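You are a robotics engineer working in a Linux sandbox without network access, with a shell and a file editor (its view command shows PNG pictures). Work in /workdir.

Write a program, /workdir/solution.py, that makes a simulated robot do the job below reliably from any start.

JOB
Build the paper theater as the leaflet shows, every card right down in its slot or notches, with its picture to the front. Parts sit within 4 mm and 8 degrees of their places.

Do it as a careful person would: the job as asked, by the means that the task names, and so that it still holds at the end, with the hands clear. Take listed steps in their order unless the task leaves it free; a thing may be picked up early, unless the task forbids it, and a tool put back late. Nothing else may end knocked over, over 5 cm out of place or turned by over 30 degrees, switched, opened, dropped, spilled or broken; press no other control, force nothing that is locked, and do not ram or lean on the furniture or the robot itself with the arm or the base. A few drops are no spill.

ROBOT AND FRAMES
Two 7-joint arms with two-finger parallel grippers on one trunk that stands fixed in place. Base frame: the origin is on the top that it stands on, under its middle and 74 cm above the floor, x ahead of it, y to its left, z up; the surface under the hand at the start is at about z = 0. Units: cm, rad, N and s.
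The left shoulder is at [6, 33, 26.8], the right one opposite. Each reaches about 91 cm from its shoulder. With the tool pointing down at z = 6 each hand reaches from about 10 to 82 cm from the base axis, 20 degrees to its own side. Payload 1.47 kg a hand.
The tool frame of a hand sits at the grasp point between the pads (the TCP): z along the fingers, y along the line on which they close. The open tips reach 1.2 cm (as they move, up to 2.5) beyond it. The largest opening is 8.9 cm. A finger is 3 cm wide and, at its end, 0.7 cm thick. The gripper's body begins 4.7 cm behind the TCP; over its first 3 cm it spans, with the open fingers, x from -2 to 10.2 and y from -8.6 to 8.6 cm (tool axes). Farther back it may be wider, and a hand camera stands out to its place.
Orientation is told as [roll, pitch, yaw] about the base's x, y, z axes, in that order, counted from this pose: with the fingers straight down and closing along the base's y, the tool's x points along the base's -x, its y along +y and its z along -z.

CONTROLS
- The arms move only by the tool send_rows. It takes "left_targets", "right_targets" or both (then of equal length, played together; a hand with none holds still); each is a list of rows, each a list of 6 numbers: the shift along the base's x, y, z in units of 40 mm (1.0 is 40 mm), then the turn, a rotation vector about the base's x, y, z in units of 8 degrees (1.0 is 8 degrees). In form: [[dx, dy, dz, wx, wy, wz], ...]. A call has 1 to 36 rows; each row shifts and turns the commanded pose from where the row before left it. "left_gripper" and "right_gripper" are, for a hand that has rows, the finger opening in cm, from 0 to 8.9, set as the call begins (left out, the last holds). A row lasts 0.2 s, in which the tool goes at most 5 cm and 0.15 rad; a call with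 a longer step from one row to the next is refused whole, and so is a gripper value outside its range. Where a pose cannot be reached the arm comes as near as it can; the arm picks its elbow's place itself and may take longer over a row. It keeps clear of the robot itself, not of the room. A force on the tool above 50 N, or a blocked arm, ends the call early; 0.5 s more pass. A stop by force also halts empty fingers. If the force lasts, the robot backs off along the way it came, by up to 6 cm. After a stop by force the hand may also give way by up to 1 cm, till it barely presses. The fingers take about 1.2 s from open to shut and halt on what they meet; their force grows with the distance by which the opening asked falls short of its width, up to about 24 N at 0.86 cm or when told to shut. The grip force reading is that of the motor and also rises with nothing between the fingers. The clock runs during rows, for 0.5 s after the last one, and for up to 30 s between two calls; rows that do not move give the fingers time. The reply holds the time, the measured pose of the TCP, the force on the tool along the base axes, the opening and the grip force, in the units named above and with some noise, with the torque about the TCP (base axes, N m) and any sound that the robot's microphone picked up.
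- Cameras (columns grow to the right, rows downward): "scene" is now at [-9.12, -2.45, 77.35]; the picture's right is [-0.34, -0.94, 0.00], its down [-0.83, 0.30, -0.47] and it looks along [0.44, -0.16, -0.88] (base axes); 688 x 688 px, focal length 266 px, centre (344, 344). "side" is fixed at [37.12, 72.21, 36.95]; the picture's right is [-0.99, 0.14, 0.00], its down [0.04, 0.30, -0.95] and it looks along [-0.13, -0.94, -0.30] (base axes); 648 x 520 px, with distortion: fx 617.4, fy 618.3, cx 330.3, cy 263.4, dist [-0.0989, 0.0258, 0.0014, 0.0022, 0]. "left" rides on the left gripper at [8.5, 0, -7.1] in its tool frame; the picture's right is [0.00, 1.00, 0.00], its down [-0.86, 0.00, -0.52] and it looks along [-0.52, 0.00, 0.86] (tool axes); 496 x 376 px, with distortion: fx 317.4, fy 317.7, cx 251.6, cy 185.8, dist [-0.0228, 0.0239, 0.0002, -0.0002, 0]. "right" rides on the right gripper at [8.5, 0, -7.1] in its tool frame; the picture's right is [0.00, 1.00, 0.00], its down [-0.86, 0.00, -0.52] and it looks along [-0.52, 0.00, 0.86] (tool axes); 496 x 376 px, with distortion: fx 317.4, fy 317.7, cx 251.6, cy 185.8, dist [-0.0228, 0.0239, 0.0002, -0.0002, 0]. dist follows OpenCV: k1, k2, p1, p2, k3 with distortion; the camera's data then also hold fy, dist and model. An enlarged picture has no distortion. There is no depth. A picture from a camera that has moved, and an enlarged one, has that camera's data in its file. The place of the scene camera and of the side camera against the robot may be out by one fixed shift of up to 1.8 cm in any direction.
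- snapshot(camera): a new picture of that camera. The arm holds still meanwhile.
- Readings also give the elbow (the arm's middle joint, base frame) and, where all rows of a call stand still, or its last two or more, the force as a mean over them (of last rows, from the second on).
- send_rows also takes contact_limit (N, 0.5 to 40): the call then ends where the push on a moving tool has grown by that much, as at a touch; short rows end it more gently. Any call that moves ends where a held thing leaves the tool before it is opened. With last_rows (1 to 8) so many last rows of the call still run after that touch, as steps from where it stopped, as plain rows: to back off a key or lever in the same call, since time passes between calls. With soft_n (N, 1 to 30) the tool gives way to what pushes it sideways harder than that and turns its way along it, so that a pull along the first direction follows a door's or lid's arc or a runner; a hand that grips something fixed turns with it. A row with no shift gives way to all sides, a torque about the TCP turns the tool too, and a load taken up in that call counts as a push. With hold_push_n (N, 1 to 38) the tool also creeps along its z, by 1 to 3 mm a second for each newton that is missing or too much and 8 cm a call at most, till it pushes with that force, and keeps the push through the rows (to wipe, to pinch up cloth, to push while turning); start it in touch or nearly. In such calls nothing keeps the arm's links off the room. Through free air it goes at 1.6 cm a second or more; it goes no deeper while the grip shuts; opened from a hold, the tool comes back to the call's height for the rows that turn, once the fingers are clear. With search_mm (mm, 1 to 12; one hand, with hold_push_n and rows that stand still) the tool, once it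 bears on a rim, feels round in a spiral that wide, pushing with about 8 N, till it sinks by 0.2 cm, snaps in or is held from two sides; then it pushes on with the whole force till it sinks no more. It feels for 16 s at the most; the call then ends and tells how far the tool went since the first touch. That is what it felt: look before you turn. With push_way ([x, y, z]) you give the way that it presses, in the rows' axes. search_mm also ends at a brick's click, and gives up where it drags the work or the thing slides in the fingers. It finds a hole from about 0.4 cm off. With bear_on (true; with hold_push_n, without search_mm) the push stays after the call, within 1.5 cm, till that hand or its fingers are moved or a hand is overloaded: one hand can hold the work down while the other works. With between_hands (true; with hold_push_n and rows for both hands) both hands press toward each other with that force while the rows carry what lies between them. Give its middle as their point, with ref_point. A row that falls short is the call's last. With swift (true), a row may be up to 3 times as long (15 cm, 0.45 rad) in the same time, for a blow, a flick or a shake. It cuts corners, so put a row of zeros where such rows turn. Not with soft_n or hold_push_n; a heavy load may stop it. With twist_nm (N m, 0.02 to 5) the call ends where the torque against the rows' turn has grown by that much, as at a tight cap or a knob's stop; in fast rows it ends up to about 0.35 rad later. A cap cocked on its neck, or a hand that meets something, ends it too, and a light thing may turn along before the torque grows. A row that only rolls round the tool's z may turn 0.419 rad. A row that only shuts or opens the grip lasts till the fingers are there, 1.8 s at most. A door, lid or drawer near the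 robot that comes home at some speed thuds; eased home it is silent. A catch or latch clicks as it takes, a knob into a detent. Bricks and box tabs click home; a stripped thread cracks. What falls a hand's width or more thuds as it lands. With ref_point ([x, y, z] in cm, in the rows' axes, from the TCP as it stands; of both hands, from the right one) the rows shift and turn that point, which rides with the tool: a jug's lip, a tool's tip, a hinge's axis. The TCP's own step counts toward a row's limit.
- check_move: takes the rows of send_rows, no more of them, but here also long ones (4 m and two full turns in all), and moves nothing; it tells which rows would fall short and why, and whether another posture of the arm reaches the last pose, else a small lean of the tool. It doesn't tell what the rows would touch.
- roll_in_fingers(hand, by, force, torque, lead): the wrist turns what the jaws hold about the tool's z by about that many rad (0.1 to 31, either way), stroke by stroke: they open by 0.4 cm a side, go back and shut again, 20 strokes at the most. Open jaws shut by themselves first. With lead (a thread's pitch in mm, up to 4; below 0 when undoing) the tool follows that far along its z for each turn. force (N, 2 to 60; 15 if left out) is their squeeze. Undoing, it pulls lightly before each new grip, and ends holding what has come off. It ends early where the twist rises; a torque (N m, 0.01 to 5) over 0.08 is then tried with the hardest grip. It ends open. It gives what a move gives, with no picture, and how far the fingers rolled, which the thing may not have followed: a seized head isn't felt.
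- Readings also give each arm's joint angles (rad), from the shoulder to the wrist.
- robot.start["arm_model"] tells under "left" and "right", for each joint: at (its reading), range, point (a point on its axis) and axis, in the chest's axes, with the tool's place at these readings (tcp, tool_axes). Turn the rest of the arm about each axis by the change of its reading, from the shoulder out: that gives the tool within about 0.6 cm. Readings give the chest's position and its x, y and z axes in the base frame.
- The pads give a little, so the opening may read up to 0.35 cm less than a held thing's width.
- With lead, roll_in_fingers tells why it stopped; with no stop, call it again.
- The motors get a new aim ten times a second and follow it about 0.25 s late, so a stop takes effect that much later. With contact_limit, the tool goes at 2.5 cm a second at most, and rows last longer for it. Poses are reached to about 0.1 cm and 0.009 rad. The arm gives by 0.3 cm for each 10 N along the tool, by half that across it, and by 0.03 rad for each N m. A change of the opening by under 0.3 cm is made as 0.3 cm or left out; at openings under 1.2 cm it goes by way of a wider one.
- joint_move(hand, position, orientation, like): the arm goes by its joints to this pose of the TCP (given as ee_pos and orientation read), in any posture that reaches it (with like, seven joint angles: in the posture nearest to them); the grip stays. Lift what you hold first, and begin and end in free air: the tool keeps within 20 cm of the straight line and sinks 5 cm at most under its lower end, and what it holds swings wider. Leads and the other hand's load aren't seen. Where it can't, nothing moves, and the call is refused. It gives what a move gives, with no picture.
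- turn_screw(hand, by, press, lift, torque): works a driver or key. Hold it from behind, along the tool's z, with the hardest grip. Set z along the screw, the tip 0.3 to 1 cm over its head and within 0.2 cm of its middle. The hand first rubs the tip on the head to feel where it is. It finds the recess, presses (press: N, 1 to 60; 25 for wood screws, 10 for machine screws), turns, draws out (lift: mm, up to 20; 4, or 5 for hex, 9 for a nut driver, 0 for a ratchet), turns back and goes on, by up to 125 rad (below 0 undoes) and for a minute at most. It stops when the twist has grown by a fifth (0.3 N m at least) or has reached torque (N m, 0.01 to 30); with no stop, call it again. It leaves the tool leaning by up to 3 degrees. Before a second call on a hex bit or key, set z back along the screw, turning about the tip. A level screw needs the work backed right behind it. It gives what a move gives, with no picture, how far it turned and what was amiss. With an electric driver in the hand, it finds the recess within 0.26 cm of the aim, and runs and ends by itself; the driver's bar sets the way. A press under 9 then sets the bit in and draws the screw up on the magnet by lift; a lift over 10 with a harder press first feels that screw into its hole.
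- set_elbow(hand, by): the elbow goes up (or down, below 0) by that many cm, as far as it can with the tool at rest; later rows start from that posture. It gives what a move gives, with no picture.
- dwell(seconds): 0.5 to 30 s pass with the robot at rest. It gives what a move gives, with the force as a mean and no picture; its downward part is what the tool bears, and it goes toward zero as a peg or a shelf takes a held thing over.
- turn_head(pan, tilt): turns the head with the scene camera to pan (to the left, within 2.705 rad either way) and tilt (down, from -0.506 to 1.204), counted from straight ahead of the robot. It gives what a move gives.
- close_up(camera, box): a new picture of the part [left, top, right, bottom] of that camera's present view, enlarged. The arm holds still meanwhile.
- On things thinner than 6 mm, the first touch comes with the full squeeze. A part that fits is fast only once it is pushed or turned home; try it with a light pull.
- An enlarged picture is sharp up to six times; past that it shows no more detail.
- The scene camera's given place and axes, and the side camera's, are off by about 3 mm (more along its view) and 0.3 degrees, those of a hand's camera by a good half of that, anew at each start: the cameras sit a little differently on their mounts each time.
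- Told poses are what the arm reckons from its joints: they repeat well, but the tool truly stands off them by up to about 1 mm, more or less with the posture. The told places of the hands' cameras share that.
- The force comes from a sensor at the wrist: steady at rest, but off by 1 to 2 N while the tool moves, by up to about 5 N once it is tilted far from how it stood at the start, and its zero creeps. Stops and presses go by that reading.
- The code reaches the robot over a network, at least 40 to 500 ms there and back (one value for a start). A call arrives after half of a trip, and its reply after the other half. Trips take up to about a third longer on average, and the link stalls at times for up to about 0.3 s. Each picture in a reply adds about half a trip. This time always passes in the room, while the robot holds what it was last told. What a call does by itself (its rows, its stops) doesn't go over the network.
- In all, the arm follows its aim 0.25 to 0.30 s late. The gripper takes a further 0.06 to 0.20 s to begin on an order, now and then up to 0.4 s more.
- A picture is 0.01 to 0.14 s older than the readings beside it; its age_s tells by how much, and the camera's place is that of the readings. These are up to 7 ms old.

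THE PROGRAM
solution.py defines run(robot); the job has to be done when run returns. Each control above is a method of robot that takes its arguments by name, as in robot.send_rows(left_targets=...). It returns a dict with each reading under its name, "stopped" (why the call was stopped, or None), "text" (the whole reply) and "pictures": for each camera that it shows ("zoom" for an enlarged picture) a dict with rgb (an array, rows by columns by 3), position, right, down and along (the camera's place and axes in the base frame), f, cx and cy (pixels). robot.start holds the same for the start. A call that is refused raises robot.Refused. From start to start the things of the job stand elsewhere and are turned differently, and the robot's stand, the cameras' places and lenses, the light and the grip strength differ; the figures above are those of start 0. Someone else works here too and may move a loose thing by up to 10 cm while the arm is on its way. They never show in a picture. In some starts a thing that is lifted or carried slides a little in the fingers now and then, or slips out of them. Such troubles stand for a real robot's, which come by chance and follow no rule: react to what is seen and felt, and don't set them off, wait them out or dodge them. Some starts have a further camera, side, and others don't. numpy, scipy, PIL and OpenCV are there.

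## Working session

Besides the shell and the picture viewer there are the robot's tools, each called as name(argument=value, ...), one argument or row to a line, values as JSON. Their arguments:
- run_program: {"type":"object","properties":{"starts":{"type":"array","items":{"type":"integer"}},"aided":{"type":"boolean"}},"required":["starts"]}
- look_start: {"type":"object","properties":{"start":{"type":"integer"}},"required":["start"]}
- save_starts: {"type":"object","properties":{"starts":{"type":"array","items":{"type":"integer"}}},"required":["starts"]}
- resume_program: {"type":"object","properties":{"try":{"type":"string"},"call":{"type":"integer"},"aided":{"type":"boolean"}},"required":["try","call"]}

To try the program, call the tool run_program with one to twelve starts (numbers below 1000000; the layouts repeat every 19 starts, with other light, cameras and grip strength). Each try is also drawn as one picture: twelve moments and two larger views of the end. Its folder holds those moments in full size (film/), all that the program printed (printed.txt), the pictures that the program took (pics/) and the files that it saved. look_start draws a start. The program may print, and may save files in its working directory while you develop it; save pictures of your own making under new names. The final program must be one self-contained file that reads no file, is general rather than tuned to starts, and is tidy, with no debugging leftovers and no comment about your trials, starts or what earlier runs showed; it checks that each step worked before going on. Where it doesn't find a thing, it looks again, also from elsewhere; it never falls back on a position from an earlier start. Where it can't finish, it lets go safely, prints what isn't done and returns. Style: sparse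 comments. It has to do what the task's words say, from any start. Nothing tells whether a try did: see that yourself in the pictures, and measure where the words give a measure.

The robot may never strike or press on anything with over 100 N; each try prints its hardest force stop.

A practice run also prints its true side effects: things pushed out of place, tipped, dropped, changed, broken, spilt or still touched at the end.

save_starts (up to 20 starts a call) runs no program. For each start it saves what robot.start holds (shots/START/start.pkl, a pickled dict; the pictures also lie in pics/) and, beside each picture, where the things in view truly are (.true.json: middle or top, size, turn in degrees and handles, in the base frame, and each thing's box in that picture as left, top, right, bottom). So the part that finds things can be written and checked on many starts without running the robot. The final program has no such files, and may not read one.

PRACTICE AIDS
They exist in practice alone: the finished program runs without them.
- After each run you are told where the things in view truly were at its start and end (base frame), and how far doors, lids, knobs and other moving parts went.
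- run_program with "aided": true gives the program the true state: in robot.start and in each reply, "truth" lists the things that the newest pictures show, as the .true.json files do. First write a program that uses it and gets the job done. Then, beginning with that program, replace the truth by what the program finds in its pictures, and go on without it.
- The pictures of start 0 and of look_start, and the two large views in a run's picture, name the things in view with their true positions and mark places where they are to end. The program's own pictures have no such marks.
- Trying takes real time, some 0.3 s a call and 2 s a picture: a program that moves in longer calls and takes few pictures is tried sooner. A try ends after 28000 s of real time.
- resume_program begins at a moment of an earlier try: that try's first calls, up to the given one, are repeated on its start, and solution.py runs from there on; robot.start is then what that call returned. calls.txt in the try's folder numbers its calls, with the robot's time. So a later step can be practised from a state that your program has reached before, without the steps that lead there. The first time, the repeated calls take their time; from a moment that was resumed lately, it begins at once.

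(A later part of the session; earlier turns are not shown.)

```bash
cd /workdir; cat src/e_job.py | head -520
```

```text
# ---------------------------------------------------------------- getting about

class Mover:
    """Moves the arms, one at a time, and keeps track of the card that one of them carries."""

    def __init__(self, robot):
        self.rig = Rig(robot)
        self.base, self.holders, self.cards = make_kit()
        self.boards = [self.base, *self.holders]
        self.planner = Planner(robot.start, self.base, self.cards)
        self.hand, self.card, self.hold = None, None, None
        self.trail = []

    def load(self, hand):
        """Points of the card that a hand carries, in its tool frame."""
        if self.card is not None and hand == self.hand:
            return apply(self.hold, self.card.points[::5])
        return None

    def note_place(self, card, pose):
        self.trail = [apply(pose, card.centre) * (1, 1, 0), *self.trail[:1]]

    def check_grip(self):
        self.note_place(self.card, self.rig.tool(self.hand) @ self.hold)
        if self.rig.opening(self.hand) < 0.12:
            self.card.berth, self.card = None, None
            raise Trouble("the card has slipped out of the fingers")

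    def clear_upward(self, hand):
        """Lifts a hand, and what it holds, above the cards."""
        lowest = self.planner.gaps(hand, self.rig.joints(hand)[None], self.load(hand))[2][0]
        if lowest < CRUISE - 2:
            self.rig.rise(hand, CRUISE - lowest)

    def swing(self, hand, posture, halvings=2):
        """Goes by the joints; a refused move is halved, and in the end gone in a straight line."""
        pose = self.planner.arms[hand].tool_poses(posture[None])[0]
        try:
            return self.rig.swing(hand, pose, posture)
        except Trouble:
            if not halvings:
                return self.rig.line(hand, [pose])
            return all(self.swing(hand, q, halvings - 1) for q in ((self.rig.joints(hand) + posture) / 2, posture))

    def travel(self, hand, posture):
        if np.abs(self.rig.joints(hand) - posture).max() < 0.03:
            return
        self.clear_upward(hand)
        load = self.load(hand)
        for q in self.planner.route(hand, self.rig.joints(hand), posture, knuckles(self.rig.opening(hand)) if load is None else load):
            arrived = self.swing(hand, q)
            if load is not None:
                self.check_grip()
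            if not (arrived or self.rig.felt_a_drop() and self.swing(hand, q)):
                raise OutOfReach(f"the {hand} arm was stopped on its way")

    def park(self, *hands):
        for hand in hands:
            if np.abs(self.rig.joints(hand) - PARKED).max() > 0.3:
                self.travel(hand, PARKED)

    def go(self, hand, station):
        self.park(other_hand(hand))
        self.travel(hand, station.posture)

    def descend(self, hand, pose, plumb=0.4):
        """Goes down to a pose in free air; after a plumb stretch the arm's error is steady and can be allowed for."""
        for _ in range(2):
            if self.rig.line(hand, [shift(z=plumb) @ pose, pose], 0.5, 5, rest=1):
                self.rig.aim[hand] = self.rig.tool(hand)
                return
            self.rig.rise(hand, 0.5)
        raise Trouble("the hand met something on its way down")


# ---------------------------------------------------------------- looking

TABLE = ((30, -5), (24, 58))
BALL = 1.15 * np.vstack([np.eye(3), -np.eye(3), corners((-0.58, 0.58) * 3)])
PALE_FACED = ("fence",)
# Bearings from which to look for a fallen card, and how sure of its pose one must be to stop after them.
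HUNT_ROUNDS = (((90, 270), 1.3), ((0, 180), 1.05), ((45, 135, 270), 0.9), ((90, 225, 315), 0.75))


class Surveyor(Mover):
    """Finds the boards, the cameras' errors and fallen cards."""

    def __init__(self, robot):
        super().__init__(robot)
        self.mount_error = {hand: np.eye(4) for hand in HANDS}
        self.head_error = {hand: np.eye(4) for hand in HANDS}
        self.overview = None

    def standing(self):
        return [card for card in self.cards if card.berth]

    def cards_on(self, board):
        return [(card, card.berth.local) for card in self.standing() if card.berth.board is board]

    def own_view(self, hand):
        """A hand camera's picture, without what the fingers and their card hide."""
        view, tool = self.rig.snapshot(hand), self.rig.tool(hand)
        view.pose = view.pose @ self.mount_error[hand]
        solids = hand_solids(tool, self.rig.opening(hand), 14)
        if self.load(hand) is not None:
            solids += card_solids(self.card, tool @ self.hold, lean=0)
        return view.behind(solids)

    def head_view(self, points, hand):
        """An enlarged picture from the head, placed as a hand's readings have it."""
        view = self.rig.close_up(apply(inverse(self.head_error[hand]), points))
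        view.pose = self.head_error[hand] @ view.pose
        return view

    def table_view(self, points):
        """A picture from the head without what the arms hide."""
        spheres = np.vstack([arm.spheres(self.rig.joints(hand)[None])[0] for hand, arm in self.planner.arms.items()])
        return self.head_view(points, HANDS[0]).behind([centre + radius * BALL for *centre, radius in spheres])

    def search(self, view, board):
        """Looks for a board in a picture: anywhere at first, later round its last place."""
        last, cards = board.pose, self.cards_on(board)
        guesses = list(board_guesses(view, board, *(TABLE if last is None else (last[:2, 3], (13, 13))), 3))
        fits = []
        for guess in guesses + ([] if last is None else [last]):
            for _ in range(3):
                guess = guess @ turn(z=np.pi)
                if last is not None and abs(wrap(yaw_of(guess) - yaw_of(last))) > 1.2:
                    continue
                fit = fit_board(view, board, guess, cards, 2)
                guess = levelled(fit.pose) if fit.quality > 0.65 else guess
                if fit.quality > 0.65 + 8 / (fit.count + 1) and (last is not None or self.is_known_by_its_cards(view, fit, cards)):
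                    fits.append(fit)
        if fits:
            best = max(fits, key=lambda fit: fit.quality + fit.count / 500 - 0.4 * is_a_slot_off(view, board, fit.pose, cards))
            board.pose, board.just_found = levelled(best.pose), True
        return bool(fits)

    @staticmethod
    def is_known_by_its_cards(view, fit, cards):
        if not cards:
            return fit.quality > 0.8 and fit.count > 70
        card, local = max(cards, key=lambda item: item[0].height)
        share, in_sight = max(tint_share(view, card, fit.pose @ local @ turn(x=lean)) for lean in (-0.06, 0, 0.06))
        return share > 0.35 and in_sight > 0.6

    def lookouts(self, near):
        """Pictures of the table, from the head and then from the hands."""
        for x, y in near:
            yield self.table_view(corners((x - 24, x + 24, y - 30, y + 30, 0, 2)))
        for x, y in near:
            for hand in sorted(HANDS, key=lambda hand: -y * self.planner.arms[hand].side):
                poses = [shift(x, y, 36) @ turn(z=yaw) @ shift(-12) @ TOOL_DOWN for yaw in np.radians([0, 60, -60, 180])]
                try:
                    self.go(hand, self.planner.best_station(hand, poses))
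                except OutOfReach:
                    continue
                if self.load(hand) is None:
                    self.rig.fingers(hand, WIDE_OPEN)
                yield self.own_view(hand)

    def find(self, *boards):
        self.park(*HANDS)
        near = [board.pose[:2, 3] for board in boards if board.pose is not None]
        missing = list(boards)
        for view in self.lookouts(near or [(30, -5), (30, 25), (28, -38)]):
            missing = [board for board in missing if not self.search(view, board)]
            if not missing:
                return
        raise Trouble(f"the {missing[0].name} was not found")

    def find_again(self, board):
        """A board that turns out to have stayed put keeps its pose, even if the next looks at it are poor."""
        last = board.pose
        self.find(board)
        if are_close(last, board.pose, 0.4, 0.025):
            board.pose, board.vouched_for = last, True

    def check_boards(self):
        """Looks from the head whether the boards still stand where they did."""
        self.park(*HANDS)
        view = self.table_view(np.vstack([apply(board.pose, corners((-11, 11, -9, 9, 0, 0))) for board in self.boards]))
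        for board in self.boards:
            if fit_board(view, board, board.pose, self.cards_on(board), 0).quality < 0.55:
                with contextlib.suppress(Trouble):
                    self.find_again(board)

    def look(self, hand, board):
        """Takes a board's pose anew from the hand above it."""
        view, last = self.own_view(hand), board.pose
        for reach in (0, 1.5):
            fit = fit_board(view, board, last, self.cards_on(board), reach)
            if fit.quality > (0.7 if board.just_found or not reach else 0.85) and fit.count > 10:
                board.pose, board.just_found = levelled(fit.pose), False
                return
        if not board.vouched_for:
            raise Moved(board)

    def calibrate_mount(self, hand):
        """Turns the hand above the bare base, which shows how its camera truly sits."""
        base = self.base
        x, y = base.pose[:2, 3]
        poses = [shift(max(x, 20), y, 22) @ turn(z=yaw) @ TOOL_DOWN for yaw in np.radians([0, 90, 180, 270])]
        posture = self.planner.best_station(hand, poses).posture
        self.park(other_hand(hand))
        self.rig.fingers(hand, WIDE_OPEN)
        views = []
        for roll in (-2.3, -0.77, 0.77, 2.3):
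            self.travel(hand, np.r_[posture[:6], roll])
            self.rig.pause(hand)
            views.append(self.own_view(hand))
        for view in views[::-1]:
            fits = [fit_board(view, base, base.pose @ turn(z=yaw), [], 3) for yaw in (0, np.pi)]
            error, fit = camera_fix(views, base, levelled(max(fits, key=lambda fit: fit.quality).pose))
            if fit.quality > 0.8:
                self.mount_error[hand], base.pose = self.mount_error[hand] @ error, fit.pose
                return
        raise Moved(base)

    def base_from_head(self):
        """Where the head camera, as it is told to sit, sees the bare base."""
        self.park(*HANDS)
        view = self.rig.close_up(apply(self.base.pose, corners((-14, 14, -11, 11, 0, 2))))
        fit = fit_board(view, self.base, self.base.pose, [], 3)
        for _ in range(3):
            fit = refine(view, fit.pose, board_edges(self.base, view.eye(fit.pose)), WOOD, (1, 1, 1, 1e-3, 1e-3, 0.01))
        if fit.quality < 0.7:
            raise Moved(self.base)
        return fit.pose

    def calibrate(self, hand):
        """Ties a hand's camera and the head camera to that hand's readings."""
        before = self.base_from_head()
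        self.calibrate_mount(hand)
        after = self.base_from_head()
        if norm(after[:2, 3] - before[:2, 3]) > 0.3 or norm(rotvec(inverse(before) @ after)) > 0.02:
            raise Moved(self.base)
        self.head_error[hand] = self.base.pose @ inverse(after)
        return True

    def sighting(self, view, middle, viewer=None):
        spheres = [MAST_SPHERES]
        for hand, arm in self.planner.arms.items():
            spheres.append(arm.spheres(self.rig.joints(hand)[None])[0, (arm.links < 6) | (hand != viewer)])
        return Sighting(view, self.boards, self.standing(), np.vstack(spheres) + (0, 0, 0, 1.2), middle)

    def survey(self):
        """Takes the view of the whole table, by which other things are later told from a fallen card."""
        self.find(*self.holders)
        self.overview = self.sighting(self.head_view(corners((-10, 55, -55, 50, 0, 0)), HANDS[0]), np.array([25, 0, 0]))
        return True

    def nearer_hand(self, place):
        return min(HANDS, key=lambda hand: norm(self.planner.arms[hand].points[0] - place))

    def hand_sightings(self, hand, aim, bearings):
        """Sightings of a place along bearings that count from the slots of the nearest board."""
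        yaw = yaw_of(min(self.boards, key=lambda board: norm(board.pose[:3, 3] - aim)).pose)
        self.rig.fingers(hand, WIDE_OPEN)
        for bearing in bearings:
            station = self.planner.view_station(hand, aim, yaw + deg(bearing))
            if station.posture is not None:
                with contextlib.suppress(OutOfReach):
                    self.go(hand, station)
                    self.rig.pause(hand)
                    yield self.sighting(self.own_view(hand), aim, hand)

    def astray(self):
        """Looks at the theater from the front; gives the cards that no longer show at their seats."""
        self.check_boards()
        middle = apply(self.base.pose, (0, 0, 5))
        marks = {card: [] for card in self.cards if card.home and card.name not in PALE_FACED}
        for sighting in self.hand_sightings(self.nearer_hand(middle), middle, (50, 90, 130)):
            fit = fit_board(sighting.view, self.base, self.base.pose, self.cards_on(self.base), 0)
            if fit.quality > 0.65:
                self.base.pose = levelled(fit.pose)
                for card in marks:
                    marks[card] += rim_marks(sighting.view, card, [other for other in self.standing() if other is not card])
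        return [card for card, shows in marks.items() if len(shows) > 12 and np.mean(shows) < 0.78]

    def hunt(self, card, middle, doubted):
        """Looks round a place from ever more sides; gives how sure it is, the card's pose and the sightings."""
        hunt, aim = Hunt(card, middle, self.boards, self.overview), middle
        hand = self.nearer_hand(middle)
        self.park(*HANDS)
        hunt.add(self.sighting(self.head_view(middle + corners((-22, 22, -22, 22, 0, 0)), hand), middle))
        for bearings, wanted in HUNT_ROUNDS:
            for sighting in self.hand_sightings(hand, aim * (1, 1, 0) + (0, 0, 2), bearings):
                hunt.add(sighting)
            pose, rank, lead = hunt.verdict(self.standing(), doubted)
            sureness, centre = rank + min(lead, 0.4), apply(pose, card.centre)
            if sureness > wanted and norm((centre - aim)[:2]) < 10 and len(hunt.sightings) > 1:
                break
            aim = centre if sureness > 0.7 else middle
        return sureness, pose, hunt.sightings

    def locate(self, card, doubted):
        """Hunts for a card where it was last held, then before that, then all over the table."""
        places = self.trail + [np.array([x, y, 0.0]) for x, y in ((14, 0), (30, 25), (30, -28), (40, 0))]
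        self.check_boards()
        results = []
        for count, middle in enumerate(places):
            results.append(self.hunt(card, middle, doubted))
            sureness, pose, sightings = max(results, key=lambda result: result[0])
            if sureness > max(0.8 - 0.07 * count, 0.55):
                return pose, sightings
        raise GivenUp(f"the {card.name} has dropped and was not found")


# ---------------------------------------------------------------- the job

SEATED = 0.3
ATTEMPTS = 40
INSPECTED_AFTER = ("fence", "cloud hanger")
SLOT_TRIES = [(0, 0), (0, 0.11), (0, -0.11), (0.22, 0.05), (-0.22, -0.05), (0, 0.22), (0, -0.22),
              (-0.22, 0.1), (0.22, -0.1)]
NOTCH_TRIES = [(0, 0), (0.25, 0), (-0.25, 0), (0, 0.25), (0, -0.25)]


class Record:
    """What has been tried with the card at hand."""

    def __init__(self, card, presses=0):
        self.plans, self.tools, self.poses = [], [], []
        self.misses, self.presses = 0, presses
        self.origin = card.rests[0]


class Builder(Surveyor):
    """Takes each card to its place."""

    def __init__(self, robot):
        super().__init__(robot)
        self.plan = self.tried = None

    def shut_on(self, card, hand, hold, opening):
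        """Shuts the fingers; tells whether they hold a card, which may still be askew between them."""
        self.rig.fingers(hand, 0)
        if not 0.12 < self.rig.opening(hand) < max(0.7, opening - 0.8):
            self.rig.fingers(hand, opening)
            return False
        self.hand, self.card, self.hold, self.tried.misses = hand, card, hold, 0
        return True

    def lift(self, gently):
        self.rig.rise(self.hand, gently, 0.4)
        self.check_grip()
        self.card.berth = None
        self.clear_upward(self.hand)
        self.check_grip()

    def pick(self, card):
        self.plan = plan = self.planner.plan(card, self.tried.plans)
        hand, berth = plan.hand, card.berth
        self.rig.fingers(hand, pick_opening(card))
        self.go(hand, plan.pick)
        self.look(hand, berth.board)
        self.tried.origin, self.trail = berth, []
        self.note_place(card, berth.pose)
        fingers_in = card.height - apply(inverse(plan.hold), corners(hand_boxes(0)[0]))[:, 2].min()
        try:
            self.descend(hand, berth.pose @ shift(z=fingers_in + 1) @ inverse(plan.hold))
            self.look(hand, berth.board)
            self.descend(hand, berth.pose @ inverse(plan.hold), fingers_in + 0.6)
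            if not self.shut_on(card, hand, plan.hold, pick_opening(card)):
                raise Trouble("the fingers did not close on the card")
        except (Moved, OutOfReach):
            raise
        except Trouble:
            self.tried.plans.append(plan)
            card.berth = None
            raise
        self.lift(berth.depth + 0.7)

    def show(self):
        """Holds the card up to the head camera, if need be both ways round, to see how it sits in the fingers."""
        hand, card = self.hand, self.card
        ends = [self.rig.joints(hand)] + ([self.plan.landing.station.posture] if self.plan.landing.berth else [])
        margin = 7 if self.tried.misses % 2 else 3.5
        around = corners((-card.half_width - margin, card.half_width + margin, 0, 0, -margin, card.height + margin))
        for show in sorted(self.planner.show_stations(hand, self.load(hand)), key=lambda show: norm(show.posture - ends).sum()):
            self.go(hand, show)
            self.rig.pause(hand)
            self.check_grip()
            tool = self.rig.tool(hand)
            view = self.head_view(apply(tool @ self.hold, around), hand)
            tool = fit_finger(view, tool)
            fit = fit_held(view.behind(hand_solids(tool, 0.3)), card, tool, self.hold)
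            if fit.quality > (0.68 if self.tried.misses > 1 else 0.76):
                self.hold = inverse(tool) @ fit.pose
                card.facing_known = True
                return
        raise Trouble("the head camera does not make out the card in the fingers")

    def tool_for(self, pose):
        return pose @ inverse(self.hold)

    def height_above(self, pose):
        """How far the held card is above a pose."""
        return (inverse(pose) @ self.rig.tool(self.hand) @ self.hold)[2, 3]

    def slant(self, berth):
        """How a card leans as it enters: a long foot goes in by one corner, and the slot guides the rest."""
        if not berth.is_slot or self.card.half_foot < 5:
            return np.eye(4)
        corner = math.copysign(self.card.half_foot, apply(inverse(self.hold), (1, 0, 0))[0])
        return shift(corner) @ turn(y=0.4 / corner) @ shift(-corner)

    def push(self, path, limit, goal, enough):
        """Pushes the card along a path, and again after a stop while that gains ground; gives its height above a goal."""
        above = np.inf
        while True:
            through = self.rig.line(self.hand, [self.tool_for(pose) for pose in path], 0.12, limit)
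            self.check_grip()
            before, above, path = above, self.height_above(goal), path[-1:]
            if through or not enough < above < before - 0.05:
                return above

    def feed_in(self, berth, goal, early):
        """Pushes the card to a goal; where it lands on a rim, lifts it and tries a little aside."""
        slant, rim = self.slant(berth), berth.depth - early
        inward, entry = (0.1 if early else 0.35) * np.sign(slant[2, 0]), max(rim - 0.55, 0.1)
        felt_rim = rim
        for aside in SLOT_TRIES if berth.is_slot else NOTCH_TRIES:
            aim = goal @ shift(*aside)
            path = [aim @ shift(inward, 0, rim + 0.6) @ slant, aim @ shift(z=0 if early else -0.3)]
            if any(aside):
                self.descend(self.hand, shift(z=0.2) @ self.tool_for(path[0]), 0.3)
            if inward:
                corner = self.push([path[0], aim @ shift(inward, 0, entry) @ slant], 3.5, goal @ slant, entry + 0.15)
                path[:1] = aim @ shift(z=entry) @ slant, aim @ shift(z=max(rim - 0.9, 0))
            if not inward or corner < rim - 0.2:
                above = self.push(path, 8, goal, 0.15 if early else 0.25)
                if above < min(0.7, felt_rim - 0.25):
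                    return above
                felt_rim = np.clip(above, felt_rim, rim + 0.12)
            above = self.height_above(goal)
            self.rig.rise(self.hand, max(rim + 1.1 + slant[2, 3] - above, 0.5), 0.5)
            if above > rim + slant[2, 3] + 0.45:
                raise Trouble("the card has slid in the fingers")
        raise Trouble("the card does not go in")

    def place(self, landing):
        hand, card, berth, release = self.hand, self.card, landing.berth, landing.release
        self.go(hand, landing.station)
        self.rig.pause(hand)
        self.check_grip()
        self.look(hand, berth.board)
        early = release[2, 3]
        self.descend(hand, self.tool_for(berth.pose @ release @ shift(z=berth.depth - early + 1.2) @ self.slant(berth)))
        self.look(hand, berth.board)
        above = early + self.feed_in(berth, berth.pose @ release, early)
        self.rig.fingers(hand, RELEASE_OPENING)
        pushed_squarely = abs(inverse(self.hold)[0, 3]) < 5
        card.berth, card.home, self.card = berth, berth in card.seats and abs(above) < 0.25 and pushed_squarely, None
        self.rig.rise(hand, 3, 0.6)
        self.clear_upward(hand)

    def press_home(self, card):
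        """Presses on a card's top with shut fingertips, and feels whether it is right down."""
        hand, hold, station = self.planner.press_plan(card, {hand: self.rig.joints(hand) for hand in HANDS})
        self.rig.fingers(hand, 0)
        self.go(hand, station)
        self.look(hand, self.base)
        self.tried.presses += 1
        touching = card.berth.pose @ inverse(hold)
        self.rig.line(hand, [shift(z=card.berth.depth + 0.6) @ touching], 0.5, 5, rest=1)
        for force in (4, 10):
            self.rig.line(hand, [shift(z=-0.6) @ touching], 0.12, force)
            above = self.rig.tool(hand)[2, 3] - touching[2, 3]
            if above < 0.2:
                break
        self.rig.rise(hand, 2, 0.6)
        self.clear_upward(hand)
        if abs(above) > SEATED:
            self.note_place(card, card.berth.pose)
            card.berth = None
            raise Trouble("the card is not right down in its place")
        card.home = True
        return above

    def lay_down(self):
        """Lays the held card flat on the table."""
        hand, terrain = self.hand, Terrain(self.boards, self.standing(), [self.overview])
        station = laying_station(self.planner, terrain, self.card, hand, self.hold)
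        self.go(hand, station)
        self.rig.line(hand, [station.low], 0.5, 4)
        self.check_grip()
        self.rig.fingers(hand, 3)
        self.card = None
        self.rig.line(hand, [self.rig.aim[hand] @ shift(z=-7)], 1)
        self.clear_upward(hand)

    def put_down(self, card):
        """Sets the held card in its seat; if it does not go in as it is held, in a holder, or else on the table."""
        misses = self.tried.misses
        landing = self.planner.landing(card, self.hand, self.hold, card.seats if misses < 2 else [], card.rests if misses < 4 else [])
        if landing.berth is not self.plan.landing.berth:
            self.tried.plans.append(self.plan)
        if landing.berth:
            self.place(landing)
        else:
            self.lay_down()

    def berth_at(self, card, pose):
        """The seat or the holder's slot in which a card stands upright at this pose, if any."""
        for seat in card.seats:
            if card.mismatch(pose, seat.pose) < (1.2 if self.tried.presses < 2 else 0.35) and self.tried.presses < 4:
                return seat
        origin = self.tried.origin
        for holder in self.holders:
            local = inverse(holder.pose) @ pose
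            for _, v, _ in holder.slots:
                places = [shift(local[0, 3], v, 0.5) @ turn(z=yaw) for yaw in (0, np.pi)]
                for place in sorted(places, key=lambda place: place[0, 0] * -origin.local[0, 0]):
                    if card.mismatch(local, place) < 0.4 + 0.04 * card.height:
                        return Berth(holder, place, origin.depth)
        return None
```

```bash
cd /workdir; sed -n 520,700p src/e_job.py; cat src/d_rig.py
```

```text
        return None

    def seize(self, card, grasp):
        """Moves the open fingers over the edge of a fallen card, and lifts it."""
        self.plan = plan = grasp.plan
        hand = plan.hand
        self.tried.tools.append((hand, grasp.tool))
        self.rig.fingers(hand, grasp.opening)
        self.go(hand, plan.pick)
        self.descend(hand, plan.pick.low)
        if not self.rig.line(hand, [grasp.tool], 0.3, 4):
            self.rig.aim[hand] = self.rig.tool(hand)
            self.rig.line(hand, [self.rig.aim[hand] @ shift(z=-0.12)])
        short = (inverse(self.rig.tool(hand)) @ grasp.tool)[2, 3]
        if not self.shut_on(card, hand, shift(z=short) @ plan.hold, grasp.opening):
            self.rig.line(hand, [plan.pick.low], 0.5)
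            raise Trouble("the fingers did not close on the fallen card")
        self.lift(4)

    def drag(self, slide):
        """Slides a lying card along under the fingertips."""
        hand, first = slide.hand, slide.tools[0]
        self.tried.tools.append((hand, first))
        self.rig.fingers(hand, slide.opening)
        self.go(hand, slide.station)
        self.descend(hand, shift(z=2) @ first)
        if not self.rig.line(hand, [shift(z=-1.5) @ first], 0.2, 6):
            level = shift(z=self.rig.aim[hand][2, 3] - first[2, 3])
            self.rig.wipe(hand, level @ slide.tools[1:], 0.4)
        self.rig.rise(hand, 2, 0.5)
        self.clear_upward(hand)

    def recover(self, card):
        """Finds a lost card, and takes it up or gets it to where it can be taken."""
        pose, sightings = self.locate(card, self.tried.poses)
        self.tried.poses.append(pose)
        self.trail = []
        self.note_place(card, pose)
        card.berth = self.berth_at(card, pose)
        if card.berth:
            card.facing_known &= card.berth in card.seats or are_close(card.berth.pose, self.tried.origin.pose, 3, 0.1)
            return
        card.facing_known = False
        terrain = Terrain(self.boards, self.standing(), [self.overview, *sightings], apply(pose, card.fine))
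        salvage = Salvage(self.planner, card, pose, terrain, self.tried.tools)
        grasp = salvage.grasp()
        is_easy = grasp.plan and grasp.plan.landing.berth and grasp.cost - grasp.plan.landing.cost < 11
        slide = None if is_easy else salvage.slide()
        if slide:
            self.drag(slide)
            self.note_place(card, slide.motion @ pose)
        elif grasp.plan:
            self.seize(card, grasp)
        else:
            raise Trouble("no hand gets at the fallen card")

    def advance(self, card):
        """Takes a card a stage nearer home from wherever it has got to; tells whether it is there."""
        if self.card is None and card.berth is None:
            self.recover(card)
        elif self.card is None and card.berth in card.seats:
            self.press_home(card)
        else:
            try:
                if self.card is None:
                    self.pick(card)
                if self.tried.misses < 5:
                    self.show()
                self.put_down(card)
            except Moved:
                raise
            except Trouble as trouble:
                self.tried.misses += 1
                if isinstance(trouble, OutOfReach):
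                    self.tried.plans.append(self.plan)
                raise
        return card.home

    def persist(self, step, *arguments):
        """Repeats a step until it tells that it is through."""
        last, moved = "it took too many attempts", None
        for _ in range(ATTEMPTS):
            try:
                for board in self.boards:
                    board.vouched_for = False
                if moved:
                    self.find_again(moved)
                    moved = None
                if step(*arguments):
                    return
            except Moved as trouble:
                moved = trouble.board
            except Trouble as trouble:
                last = str(trouble)
        raise GivenUp(last)

    def prepare(self):
        self.park(*HANDS)
        self.rig.face_the_table()
        self.find(*self.boards)
        for hand in HANDS:
            self.persist(self.calibrate, hand)
        self.persist(self.survey)

    def put_right(self):
        """Presses home what has been jolted out of its seat; if that does not help, it counts as fallen."""
        for presses in (0, 2):
            astray = self.astray()
            if not astray:
                return
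            for card in astray:
                self.tried, self.trail = Record(card, presses), []
                self.note_place(card, card.berth.pose)
                card.home, card.berth = False, None if presses else card.berth
                try:
                    self.persist(self.advance, card)
                except GivenUp:
                    if self.card is not None:
                        raise

    def build(self):
        self.prepare()
        for card in self.cards:
            self.tried = Record(card)
            self.persist(self.advance, card)
            if self.tried.poses or card.name in INSPECTED_AFTER:
                with contextlib.suppress(Trouble):
                    self.put_right()
        if not all(card.home for card in self.cards):
            raise GivenUp("a card has left its place and could not be put back")

    def withdraw(self):
        """Lays down any card that is still held, and takes the hands away."""
        if self.card is not None:
            with contextlib.suppress(Trouble):
                self.lay_down()
        for hand in HANDS:
            with contextlib.suppress(Trouble):
                self.park(hand)


def run(robot):
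    builder = Builder(robot)
    try:
        builder.build()
    except (Trouble, GivenUp) as trouble:
        missing = ", ".join(card.name for card in builder.cards if not card.home)
        print(f"Not finished, because {trouble}. Not in place: {missing}.")
    builder.withdraw()


# ---------------------------------------------------------------- the robot's controls

ROW_UNIT = np.repeat([4, deg(8)], 3)
ROW_GRAIN = np.repeat([0.01, 0.002], 3)


class Rig:
    """The robot's controls and readings in terms of poses."""

    def __init__(self, robot):
        self.robot = robot
        self.state = dict(robot.start)
        self.aim = {hand: self.tool(hand) for hand in HANDS}
        self.head = None

    def call(self, control, **arguments):
        try:
            reply = getattr(self.robot, control)(**arguments)
        except self.robot.Refused as refusal:
            raise Trouble(f"{control} was refused: {refusal}") from refusal
        self.state.update(reply)
        return reply

    def tool(self, hand):
        pose = shift(*self.state[f"{hand}_ee_pos"])
        pose[:3, :3] = Rotation.from_euler("xyz", self.state[f"{hand}_orientation"]).as_matrix()
        return pose @ TOOL_DOWN

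    def joints(self, hand):
        return np.array(self.state[f"{hand}_joint angles"])

    def opening(self, hand):
        return self.state[f"{hand}_opening"]

    def rows(self, hand, rows, **options):
        """Sends rows; tells whether all of them were played."""
        options = {name: value for name, value in options.items() if value is not None}
        for first in range(0, len(rows), 36):
            options[f"{hand}_targets"] = np.asarray(rows[first:first + 36], float).tolist()
            if self.call("send_rows", **options)["stopped"]:
                return False
        return True

    def steps(self, hand, poses, pace):
        """Rows that go straight from pose to pose, so many cm each, and the poses that they pass."""
        rows, passed = [], [self.aim[hand]]
        for end in poses:
            start = passed[-1]
            way, twist = end[:3, 3] - start[:3, 3], rotvec(end @ inverse(start))
            count = max(1, math.ceil(norm(way) / pace), math.ceil(norm(twist) / min(0.12, 0.06 * pace)))
            path = np.round(np.linspace(0, np.r_[way, twist], count + 1) / ROW_GRAIN) * ROW_GRAIN
            rows.extend(np.diff(path, axis=0) / ROW_UNIT)
            passed += [shift(*start[:3, 3]) @ nudge(move) @ shift(*-start[:3, 3]) @ start for move in path[1:]]
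        return rows, passed

    def settle(self, hand, aim):
        """Notes where the arm now aims, which its readings show only roughly; tells whether it is there."""
        there = are_close(aim, self.tool(hand), 0.6, 0.025)
        self.aim[hand] = aim if there else self.tool(hand)
        return there

    def line(self, hand, poses, pace=2.5, limit=None, rest=0):
        """Goes through poses; tells whether it got through without a touch."""
        rows, passed = self.steps(hand, poses, pace)
        if not self.rows(hand, rows + [np.zeros(6)] * rest, contact_limit=limit):
            tool = self.tool(hand)
            nearest = min(passed, key=lambda pose: norm((pose - tool)[:3, 3]) + 20 * norm(rotvec(inverse(pose) @ tool)))
            self.settle(hand, shift(z=tool[2, 3] - nearest[2, 3]) @ nearest)
            return False
        if not self.settle(hand, passed[-1]):
            raise OutOfReach(f"the {hand} arm fell short")
        return True

    def wipe(self, hand, poses, deeper):
        """From a touch, goes through poses while the arm's own give bears down."""
        self.rows(hand, [np.r_[0, 0, -deeper / 2, 0, 0, 0] / ROW_UNIT] * 2)
        self.rows(hand, self.steps(hand, poses, 0.5)[0], contact_limit=24)
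        self.aim[hand] = self.tool(hand)

    def rise(self, hand, by, pace=2.5):
        """Lifts the tool as far as it will go."""
        with contextlib.suppress(OutOfReach):
            self.line(hand, [shift(z=by) @ self.aim[hand]], pace)

    def fingers(self, hand, opening):
        self.rows(hand, [np.zeros(6)] * 3, **{f"{hand}_gripper": opening})

    def pause(self, hand):
        self.rows(hand, [np.zeros(6)])

    def swing(self, hand, pose, posture):
        """Goes by the joints; tells whether it got there unhindered."""
        angles = Rotation.from_matrix((pose @ TOOL_DOWN)[:3, :3]).as_euler("xyz")
        reply = self.call("joint_move", hand=hand, position=pose[:3, 3].tolist(), orientation=angles.tolist(),
                          like=posture.tolist())
        return self.settle(hand, pose) and not reply["stopped"]

    def felt_a_drop(self):
        return "left the tool" in (self.state.get("stopped") or "")

    def snapshot(self, camera):
        return View(self.call("snapshot", camera=camera)["pictures"][camera])

    def face_the_table(self):
        self.call("turn_head", pan=0.0, tilt=1.0)
        self.head = self.snapshot("scene")

    def close_up(self, points):
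        """An enlarged scene picture that takes in some points."""
        pixels = self.head.project(points)
        size = np.array(self.head.rgb.shape[1::-1])
        half = np.clip(np.ptp(pixels, axis=0).max() / 2, size.min() / 12, size.min() / 2)
        middle = np.clip((pixels.min(0) + pixels.max(0)) / 2, half, size - half)
        box = np.round(np.r_[middle - half, middle + half]).astype(int).tolist()
        return View(self.call("close_up", camera="scene", box=box)["pictures"]["zoom"])
```

```bash
cd /workdir; cat src/c_vision3.py
```

```text
# ---------------------------------------------------------------- getting hold of a fallen card

MAP_CELL = 0.25
MAP = np.stack(np.meshgrid(np.arange(-30, 74, MAP_CELL), np.arange(-76, 76, MAP_CELL), 0, indexing="ij"), -1)[:, :, 0]
FEET = ((0, 0, 5.7), (6, 33, 7.7), (6, -33, 7.7))
HEADINGS = 24
AWKWARD = 16
GAPE = 1.7

Grasp = namedtuple("Grasp", "cost plan tool opening")
Slide = namedtuple("Slide", "cost hand station tools opening motion")


def table_edge(overview):
    """How far forward the table's front edge lies."""
    x, y = np.arange(3, -28, -0.1), np.r_[-20:-11, 12:21]
    strange = overview.at(np.stack(np.broadcast_arrays(x[None], y[:, None], 0), -1), overview.strange)[1]
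    rough = x[np.argmax(np.median(strange, axis=0) > 0)]
    edges = Edges(np.stack(np.broadcast_arrays(rough, y, 0), 1), np.tile([1.0, 0, 0], (len(y), 1)))
    _, off, shows = nearest_edges(overview.view, np.eye(4), edges, None, 0.7)
    return rough + np.median(off[shows]) if shows.any() else -np.inf


def map_cells(points):
    cells = np.rint((points[..., :2] - MAP[0, 0, :2]) / MAP_CELL).astype(int)
    return tuple(np.clip(cells[..., axis], 0, MAP.shape[axis] - 1) for axis in (0, 1))


def distance_to(mask):
    return cv2.distanceTransform((~mask).astype(np.uint8), cv2.DIST_L2, 5) * MAP_CELL


@functools.cache
def hand_points(opening, step):
    """Points all over the gripper's surface."""
    points = []
    for box in hand_boxes(opening) + np.tile([-0.08, 0.08], 3):
        axes = [np.linspace(a, b, 2 + int((b - a) / step)) for a, b in box.reshape(3, 2)]
        grid = np.stack(np.meshgrid(*axes), -1).reshape(-1, 3)
        points.append(grid[((grid == box[0::2]) | (grid == box[1::2])).any(1)])
    return np.vstack(points)


class Terrain:
    """How high things stand on the table: the known ones, and whatever else the sightings show."""

    def __init__(self, boards, cards, sightings, fallen=np.zeros((0, 3))):
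        self.boards, self.edge = boards, table_edge(sightings[0])
        bare, covered, under_card = np.zeros((3, *MAP.shape[:2]), bool)
        for sighting in sightings:
            in_sight, strange = sighting.at(MAP, sighting.strange)
            bare |= in_sight & (strange < -0.5)
            covered |= in_sight & (strange > 0.5)
        under_card[map_cells(fallen)] = True
        to_feet = np.min([norm(MAP[..., :2] - (x, y)) - radius for x, y, radius in FEET], 0)
        things = covered & ~bare & ~grown(under_card, 13) & (to_feet > 1) & (MAP[..., 0] > self.edge + 0.8)
        things = grown(~grown(~things, 5), 5)
        tops = np.zeros(things.shape, np.float32)
        for card in cards:
            points = apply(card.berth.pose, card.fine)
            np.maximum.at(tops, map_cells(points), points[:, 2] + 0.1)
        self.heights = np.max([top_under(boards, MAP), cv2.dilate(tops, np.ones((3, 3))), 3.0 * (to_feet < 0),
                               things * np.minimum(10 + 1.2 * distance_to(~things), 27)], 0).astype(np.float32)
        self.heights[MAP[..., 0] < self.edge + 0.25] = -70
        self.highest = cv2.dilate(self.heights, cv2.getStructuringElement(cv2.MORPH_ELLIPSE, (37, 37)))

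    def under(self, points):
        return self.heights[map_cells(points)]

    def around(self, points):
        return self.highest[map_cells(points)]

    def clearance(self, tools, opening, step=0.6):
        """How high the gripper is above all things, for each of its poses."""
        tools = np.asarray(tools)
        points = hand_points(opening, step) @ tools[..., :3, :3].swapaxes(-1, -2) + tools[..., None, :3, 3]
        return (points[..., 2] - self.under(points)).min(-1)


@functools.cache
def all_grips(card):
    """The usual grips, and others all round the outline that give the pads enough to hold."""
    grips, flat = list(card.grips), card.fine[:, ::2]
    for lean in np.radians(np.arange(-165, 181, 15)):
        axes = np.array([(math.cos(lean), -math.sin(lean)), (-math.sin(lean), -math.cos(lean))])
        across, along = axes @ flat.T
        for aside in np.linspace(across.min() + 0.7, across.max() - 0.7, 2 * int(np.ptp(across) / 2.4) + 1):
            beneath = along[np.abs(across - aside) < 1.4]
            for depth in (2.1, 1.6, 1.2):
                tip = beneath.min() + depth
                area, (u, z) = 0.04 * (beneath < tip).sum(), (aside, tip) @ axes
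                leverage = abs(aside - axes[0] @ card.centre[::2])
                if area > 1.2:
                    grips.append(Grip(u, z, lean, 1.5 + 2 * min(abs(lean), 1.5) + 0.25 * leverage
                                      + 0.8 * short_of(area, 4) + 1.5 * short_of(depth, 2)))
    body = hand_boxes(1)[14:]
    return [grip for grip in grips
            if max(box_distance(body, apply(holding(grip, flip), card.points)) for flip in (0, np.pi)) > 0.3]


def cheapest_ways(costs, start, turn_length):
    """From a start in a grid of costs by heading, x and y: the cost of getting to each node, and the node before."""
    nodes = np.arange(costs.size).reshape(costs.shape)
    links = []
    for step in ((1, 0, 0), (0, 1, 0), (0, 0, 1), (0, 1, 1), (0, 1, -1)):
        weights = (costs + np.roll(costs, step, (0, 1, 2))) / 2 * (turn_length if step[0] else math.hypot(*step))
        usable = np.isfinite(weights)
        links.append((weights[usable], nodes[usable], np.roll(nodes, step, (0, 1, 2))[usable]))
    weights, heads, tails = map(np.concatenate, zip(*links))
    graph = csr_matrix((weights, (heads, tails)), (costs.size,) * 2)
    totals, before = dijkstra(graph, directed=False, indices=nodes[start], return_predecessors=True)
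    return totals.reshape(costs.shape), before


class Salvage:
    """Plans for a card that lies at some pose: to take it by its faces, or to slide it to the table's edge for that."""

    def __init__(self, planner, card, pose, terrain, failed):
        self.planner, self.card, self.pose, self.terrain, self.failed = planner, card, pose, terrain, failed
        self.centre = apply(pose, card.centre)
        self.landing = functools.cache(self.best_landing)

    def best_landing(self, hand, grip, flip):
        hold = holding(grip, flip)
        if abs(grip.lean) > deg(80) or hold[0, 2] < -0.1:
            return Landing(AWKWARD, None, None, None)
        return self.planner.landing(self.card, hand, hold, self.card.seats, self.card.rests, AWKWARD)

    def hand_cost(self, hand):
        return 0.06 * norm(self.centre - self.planner.arms[hand].points[0])

    def doubt(self, hand, tool):
        """What speaks against a tool pose because ones like it have failed."""
        return sum((4 + 2 * (hand == its_hand)) * are_close(tool, other, 2.5, 0.4) for its_hand, other in self.failed)

    def approach(self, hand, tool, card_pose, opening):
        """The station for moving the open fingers over a card's edge; its cost tells of any crowding."""
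        points = apply(card_pose, self.card.points)
        local = apply(inverse(tool), points)
        back = tool @ shift(z=local[np.abs(local[:, 0]) < 2, 2].min() - TIP - 1.2)
        way = [tool, (tool + back) / 2] + [shift(z=up) @ back for up in (0, 2, 5, 9, 14)]
        gap = self.terrain.clearance(way, opening).min()
        if gap < 0 or min(box_distance(hand_boxes(opening), apply(inverse(pose), points)) for pose in way) < 0.35:
            return Station(99, back, None)
        station = self.planner.station(hand, back, max(CRUISE + 5 - back[2, 3], 5), self.terrain, [tool])
        return station._replace(cost=station.cost + 8 * short_of(gap, 0.3))

    def grasp(self):
        """The best way to take the card as it lies; one that leads to no berth is awkward."""
        options = []
        for grip in all_grips(self.card):
            for flip in (0, np.pi):
                hold = holding(grip, flip)
                cost = grip.cost + AWKWARD * (abs(grip.lean) > deg(80) or hold[0, 2] < -0.1)
                for pitch, opening in ((0, GAPE), (20, GAPE + 0.2), (-20, GAPE + 0.2), (40, GAPE + 0.5), (-40, GAPE + 0.5)):
                    tool = self.pose @ inverse(hold) @ shift(z=TIP - 0.6) @ turn(x=deg(pitch)) @ shift(z=0.6 - TIP)
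                    if tool[2, 2] < 0.3 and self.terrain.clearance(tool, opening, 20) > 0:
                        options += [(cost + (pitch / 16) ** 2 + self.hand_cost(hand) + self.doubt(hand, tool),
                                     hand, grip, flip, tool, opening) for hand in HANDS]
        best = Grasp(TOO_COSTLY, None, None, None)
        for cost, hand, grip, flip, tool, opening in sorted(options, key=lambda option: option[0])[:600]:
            if cost + 1 >= best.cost:
                break
            pick = self.approach(hand, tool, self.pose, opening)
            if cost + pick.cost < best.cost:
                landing = self.landing(hand, grip, flip)
                cost += pick.cost + (landing.cost if cost < AWKWARD or landing.berth else 0)
                plan = Plan(cost, hand, holding(grip, flip), pick, landing)
                best = min(best, Grasp(cost, plan, tool, opening), key=by_cost)
        return best

    def edge_goals(self, hand):
        """Poses of the card, part way over the table's edge, at which a level hand takes it well; y is left open."""
        goals, leans = [], set()
        for grip in sorted(all_grips(self.card), key=by_cost):
            for flip in (0, np.pi):
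                hold = holding(grip, flip)
                face_up = hold[1, 1] * self.pose[2, 1]
                tool = (shift(self.terrain.edge - 0.3, 0, HALF_THICK) @ turn(y=np.pi / 2)
                        @ turn(z=math.copysign(np.pi / 2, face_up)) @ shift(z=-TIP))
                firm = apply(tool @ hold, self.card.centre)[0] > self.terrain.edge + 0.8
                if firm and len(goals) < 4 and grip.lean not in leans and self.landing(hand, grip, flip).berth:
                    leans.add(grip.lean)
                    goals.append((grip.cost + self.landing(hand, grip, flip).cost, tool, tool @ hold))
        return goals

    def sliding_costs(self, nodes):
        """What it costs to have the card at nodes of the map, by its heading, and how much of it is on obstacles."""
        terrain, rim = self.terrain, apply(self.pose, self.card.points)
        blocked = terrain.heights > 0.3
        for board in terrain.boards:
            if rim[:, 2].min() > board.top - 0.3 and top_under([board], self.centre):
                blocked &= (top_under([board], MAP) == 0) | (terrain.heights > board.top + 0.3)
        nearness = short_of(distance_to(blocked), 1.6) ** 2 + 3 * blocked
        overlaps = np.zeros((2, HEADINGS, *blocked[nodes].shape))
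        for k in range(HEADINGS):
            footprint = np.zeros((101, 101), np.float32)
            flat = apply(turn(z=2 * np.pi * k / HEADINGS) @ shift(*-self.centre) @ self.pose, self.card.fine)
            footprint[tuple(np.rint(flat[:, :2].T / MAP_CELL).astype(int) + 50)] = MAP_CELL ** 2
            overlaps[:, k] = [cv2.filter2D(np.float32(field), -1, footprint)[nodes] for field in (blocked, nearness)]
        inside = MAP[nodes][..., 0] - terrain.edge
        costs = (1 + np.maximum(overlaps[1], 0) + 0.3 * short_of(distance_to(terrain.heights > 6)[nodes], 8)
                 + 0.4 * short_of(norm(MAP[nodes] - (2, 0, 0)), 13) + 2 * short_of(inside, 4) + np.where(inside > 0.2, 0, np.inf))
        costs[:, [0, -1]] = costs[:, :, [0, -1]] = np.inf
        return costs, overlaps[0]

    def way_to_edge(self):
        """Motions that take the card, about a cm at a time, along the best way to the table's edge."""
        cell = map_cells(self.centre)
        nodes = tuple(slice(index % 4, None, 4) for index in cell)
        start, places = (0, cell[0] // 4, cell[1] // 4), MAP[nodes][..., :2]
        costs, overlap = self.sliding_costs(nodes)
        costs[overlap > 0.3 + overlap[start] * (norm(places - self.centre[:2]) < 9)] = np.inf
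        totals, before = cheapest_ways(costs, start, 2 * np.pi / HEADINGS * (2 + self.card.half_width / 3))
        ends = []
        for hand in HANDS:
            for cost, tool, goal in self.edge_goals(hand):
                x, y, _ = apply(goal, self.card.centre)
                heading = wrap(yaw_of(goal) - yaw_of(self.pose))
                k, row = round(heading * HEADINGS / 2 / np.pi) % HEADINGS, np.abs(places[:, 0, 0] - x - 0.3).argmin()
                for column in np.flatnonzero(np.isfinite(totals[k, row]) & (places[0, :, 1] * self.planner.arms[hand].side > 0)):
                    along = shift(y=places[0, column, 1] - y)
                    off_middle = abs(along[1, 3]) - 16
                    ends.append((totals[k, row, column] + 8 * cost + 0.5 * off_middle ** 2, hand, along @ tool, along @ goal, heading, (k, row, column)))
        for _, hand, tool, goal, heading, node in sorted(ends, key=lambda end: end[0])[:60]:
            if self.approach(hand, tool, goal, GAPE).cost + self.doubt(hand, tool) < 6:
                way, index = [(heading, *apply(goal, self.card.centre)[:2])], np.ravel_multi_index(node, costs.shape)
                while (index := before[index]) >= 0:
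                    k, row, column = np.unravel_index(index, costs.shape)
                    way.append((2 * np.pi * k / HEADINGS, *places[row, column]))
                way = np.array(way[:max(len(way) - 1, 1)] + [(0, *self.centre[:2])])[::-1]
                way[:, 0] = np.unwrap(way[:, 0])
                way[1:-1] = gaussian_filter1d(way, 1.5, axis=0, mode="nearest")[1:-1]
                return np.array([planar(x, y, yaw) @ shift(*-self.centre[:2]) for yaw, x, y in way])
        return None

    def presses(self):
        """Ways for both fingertips to bear on the card: their cost, the tool's pose, its opening and the two spots."""
        card = self.card
        firm = cv2.erode(np.pad(card.mask, 50), np.ones((6, 6)))
        for opening, angle in itertools.product((0, 2.5, 6), np.radians(np.arange(0, 360, 30))):
            apart = (opening / 2 + 0.36) * np.array([math.cos(angle), 0, math.sin(angle)])
            pairs = card.inside[:, None] + [apart, -apart]
            columns, rows = np.rint(pairs[..., ::2] * 10 + (150, 50)).astype(int).T
            spots = apply(self.pose, pairs[firm[rows, columns].all(0)]) + (0, 0, HALF_THICK)
            hollow = (spots[..., 2] - self.terrain.under(spots)).max(1) - 2 * HALF_THICK
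            costs = 0.3 * norm(spots.mean(1) - self.centre) + 3 * short_of(-hollow, -0.15)
            usable = np.flatnonzero((hollow < 1.3) & (np.ptp(spots[..., 2], axis=1) < 0.2))
            for k in {*spread_over(usable, 7), usable[costs[usable].argmin()]} if len(usable) else ():
                x, y, _ = spots[k, 0] - spots[k, 1]
                for lean in np.radians([0, 25, -25]):
                    tool = (shift(*spots[k].mean(0)) @ turn(z=math.atan2(y, x) - np.pi / 2) @ turn(y=lean)
                            @ shift(-1.3 * np.sign(lean)) @ TOOL_DOWN @ shift(z=-TIP))
                    yield costs[k] + 6 * abs(lean), tool, opening, spots[k]

    def slide(self):
        """The best press for sliding the card some way; the last bit, to the very edge, is a slide of its own."""
        motions = self.way_to_edge() if abs(self.pose[2, 1]) > 0.75 else None
        if motions is None:
            return None
        if len(motions) > 9:
            motions = motions[:-4]
        if abs(self.pose[2, 1]) < 0.997:
            clear = [self.terrain.under(apply(motion @ self.pose, self.card.points)).max() < 0.3 for motion in motions]
            motions = motions[:np.argmax(clear + [True]) + 4]
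        options = []
        for cost, tool, opening, spots in self.presses():
            levels = self.terrain.under(spots @ motions[:, :3, :3].swapaxes(1, 2) + motions[:, None, :3, 3] - (0.3, 0, 0))
            going = (np.abs(levels - levels[0]).max(1) < 0.2) & (self.terrain.clearance(motions @ shift(z=0.5) @ tool, opening, 1.6) > 0)
            reach = np.argmin(np.r_[going, False])
            for count in {reach, reach // 2, reach // 4} - {0, 1}:
                # Shut fingers slide a card best, but only spread ones turn it.
                turning = max(abs(yaw_of(motion)) for motion in motions[:count])
                left_out = 12 * (1 - count / len(motions)) + 8 / count + (3 + 3 / (1 + opening) if opening else 24 * turning)
                options += [(cost + left_out + self.hand_cost(hand) + self.doubt(hand, tool), hand, motions[:count], tool, opening)
                            for hand in HANDS]
        best = Slide(TOO_COSTLY, *[None] * 5)
        for cost, hand, motions, tool, opening in sorted(options, key=lambda option: option[0])[:200]:
            if cost + 1 >= best.cost:
                break
            tools = motions @ tool
            if self.terrain.clearance(shift(z=0.5) @ tools, opening).min() > 0:
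                station = self.planner.station(hand, tool, CRUISE + 3 - tool[2, 3], self.terrain, tools[::-3][::-1])
                best = min(best, Slide(cost + station.cost, hand, station, tools, opening, motions[-1]), key=by_cost)
        return best if best.hand else None


def laying_station(planner, terrain, card, hand, hold):
    """The station for setting a held card down aslant where the table is bare, so that it comes to lie flat."""
    room = distance_to((terrain.heights > 0.3) | (terrain.heights < 0))
    points, options = apply(hold, card.points), []
    for yaw, tilt in itertools.product(np.radians(np.arange(0, 360, 30)), (deg(45), -deg(45))):
        tool = turn(z=yaw) @ turn(x=tilt) @ TOOL_DOWN
        lowest = apply(tool, np.vstack([points, hand_points(3, 20)]))[:, 2].min()
        tool = shift(*-apply(tool @ hold, card.centre)[:2], 0.5 - lowest) @ tool
        lying = apply(tool, points * (1, 1, 1.4) - (0, 0, 0.4 * points[:, 2].max()))
        for x, y in itertools.product(range(4, 25, 4), range(-24, 25, 4)):
            crowding = short_of(room[map_cells(lying + (x, y, 0))].min(), 4)
            options.append((crowding ** 2 + 0.1 * math.hypot(x - 8, y - 16 * planner.arms[hand].side), shift(x, y) @ tool))
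    best = Station(TOO_COSTLY, None, None)
    for cost, tool in sorted(options, key=lambda option: option[0]):
        if cost + 1 >= best.cost:
            break
        away = tool @ shift(z=-7)
        if terrain.clearance([tool, away, shift(z=4) @ tool], 3).min() > 0:
            station = planner.station(hand, tool, CRUISE, terrain, [away])
            best = min(best, station._replace(cost=cost + station.cost), key=by_cost)
    if best.posture is None:
        raise Trouble("there is no room to lay the card down")
    return best
```

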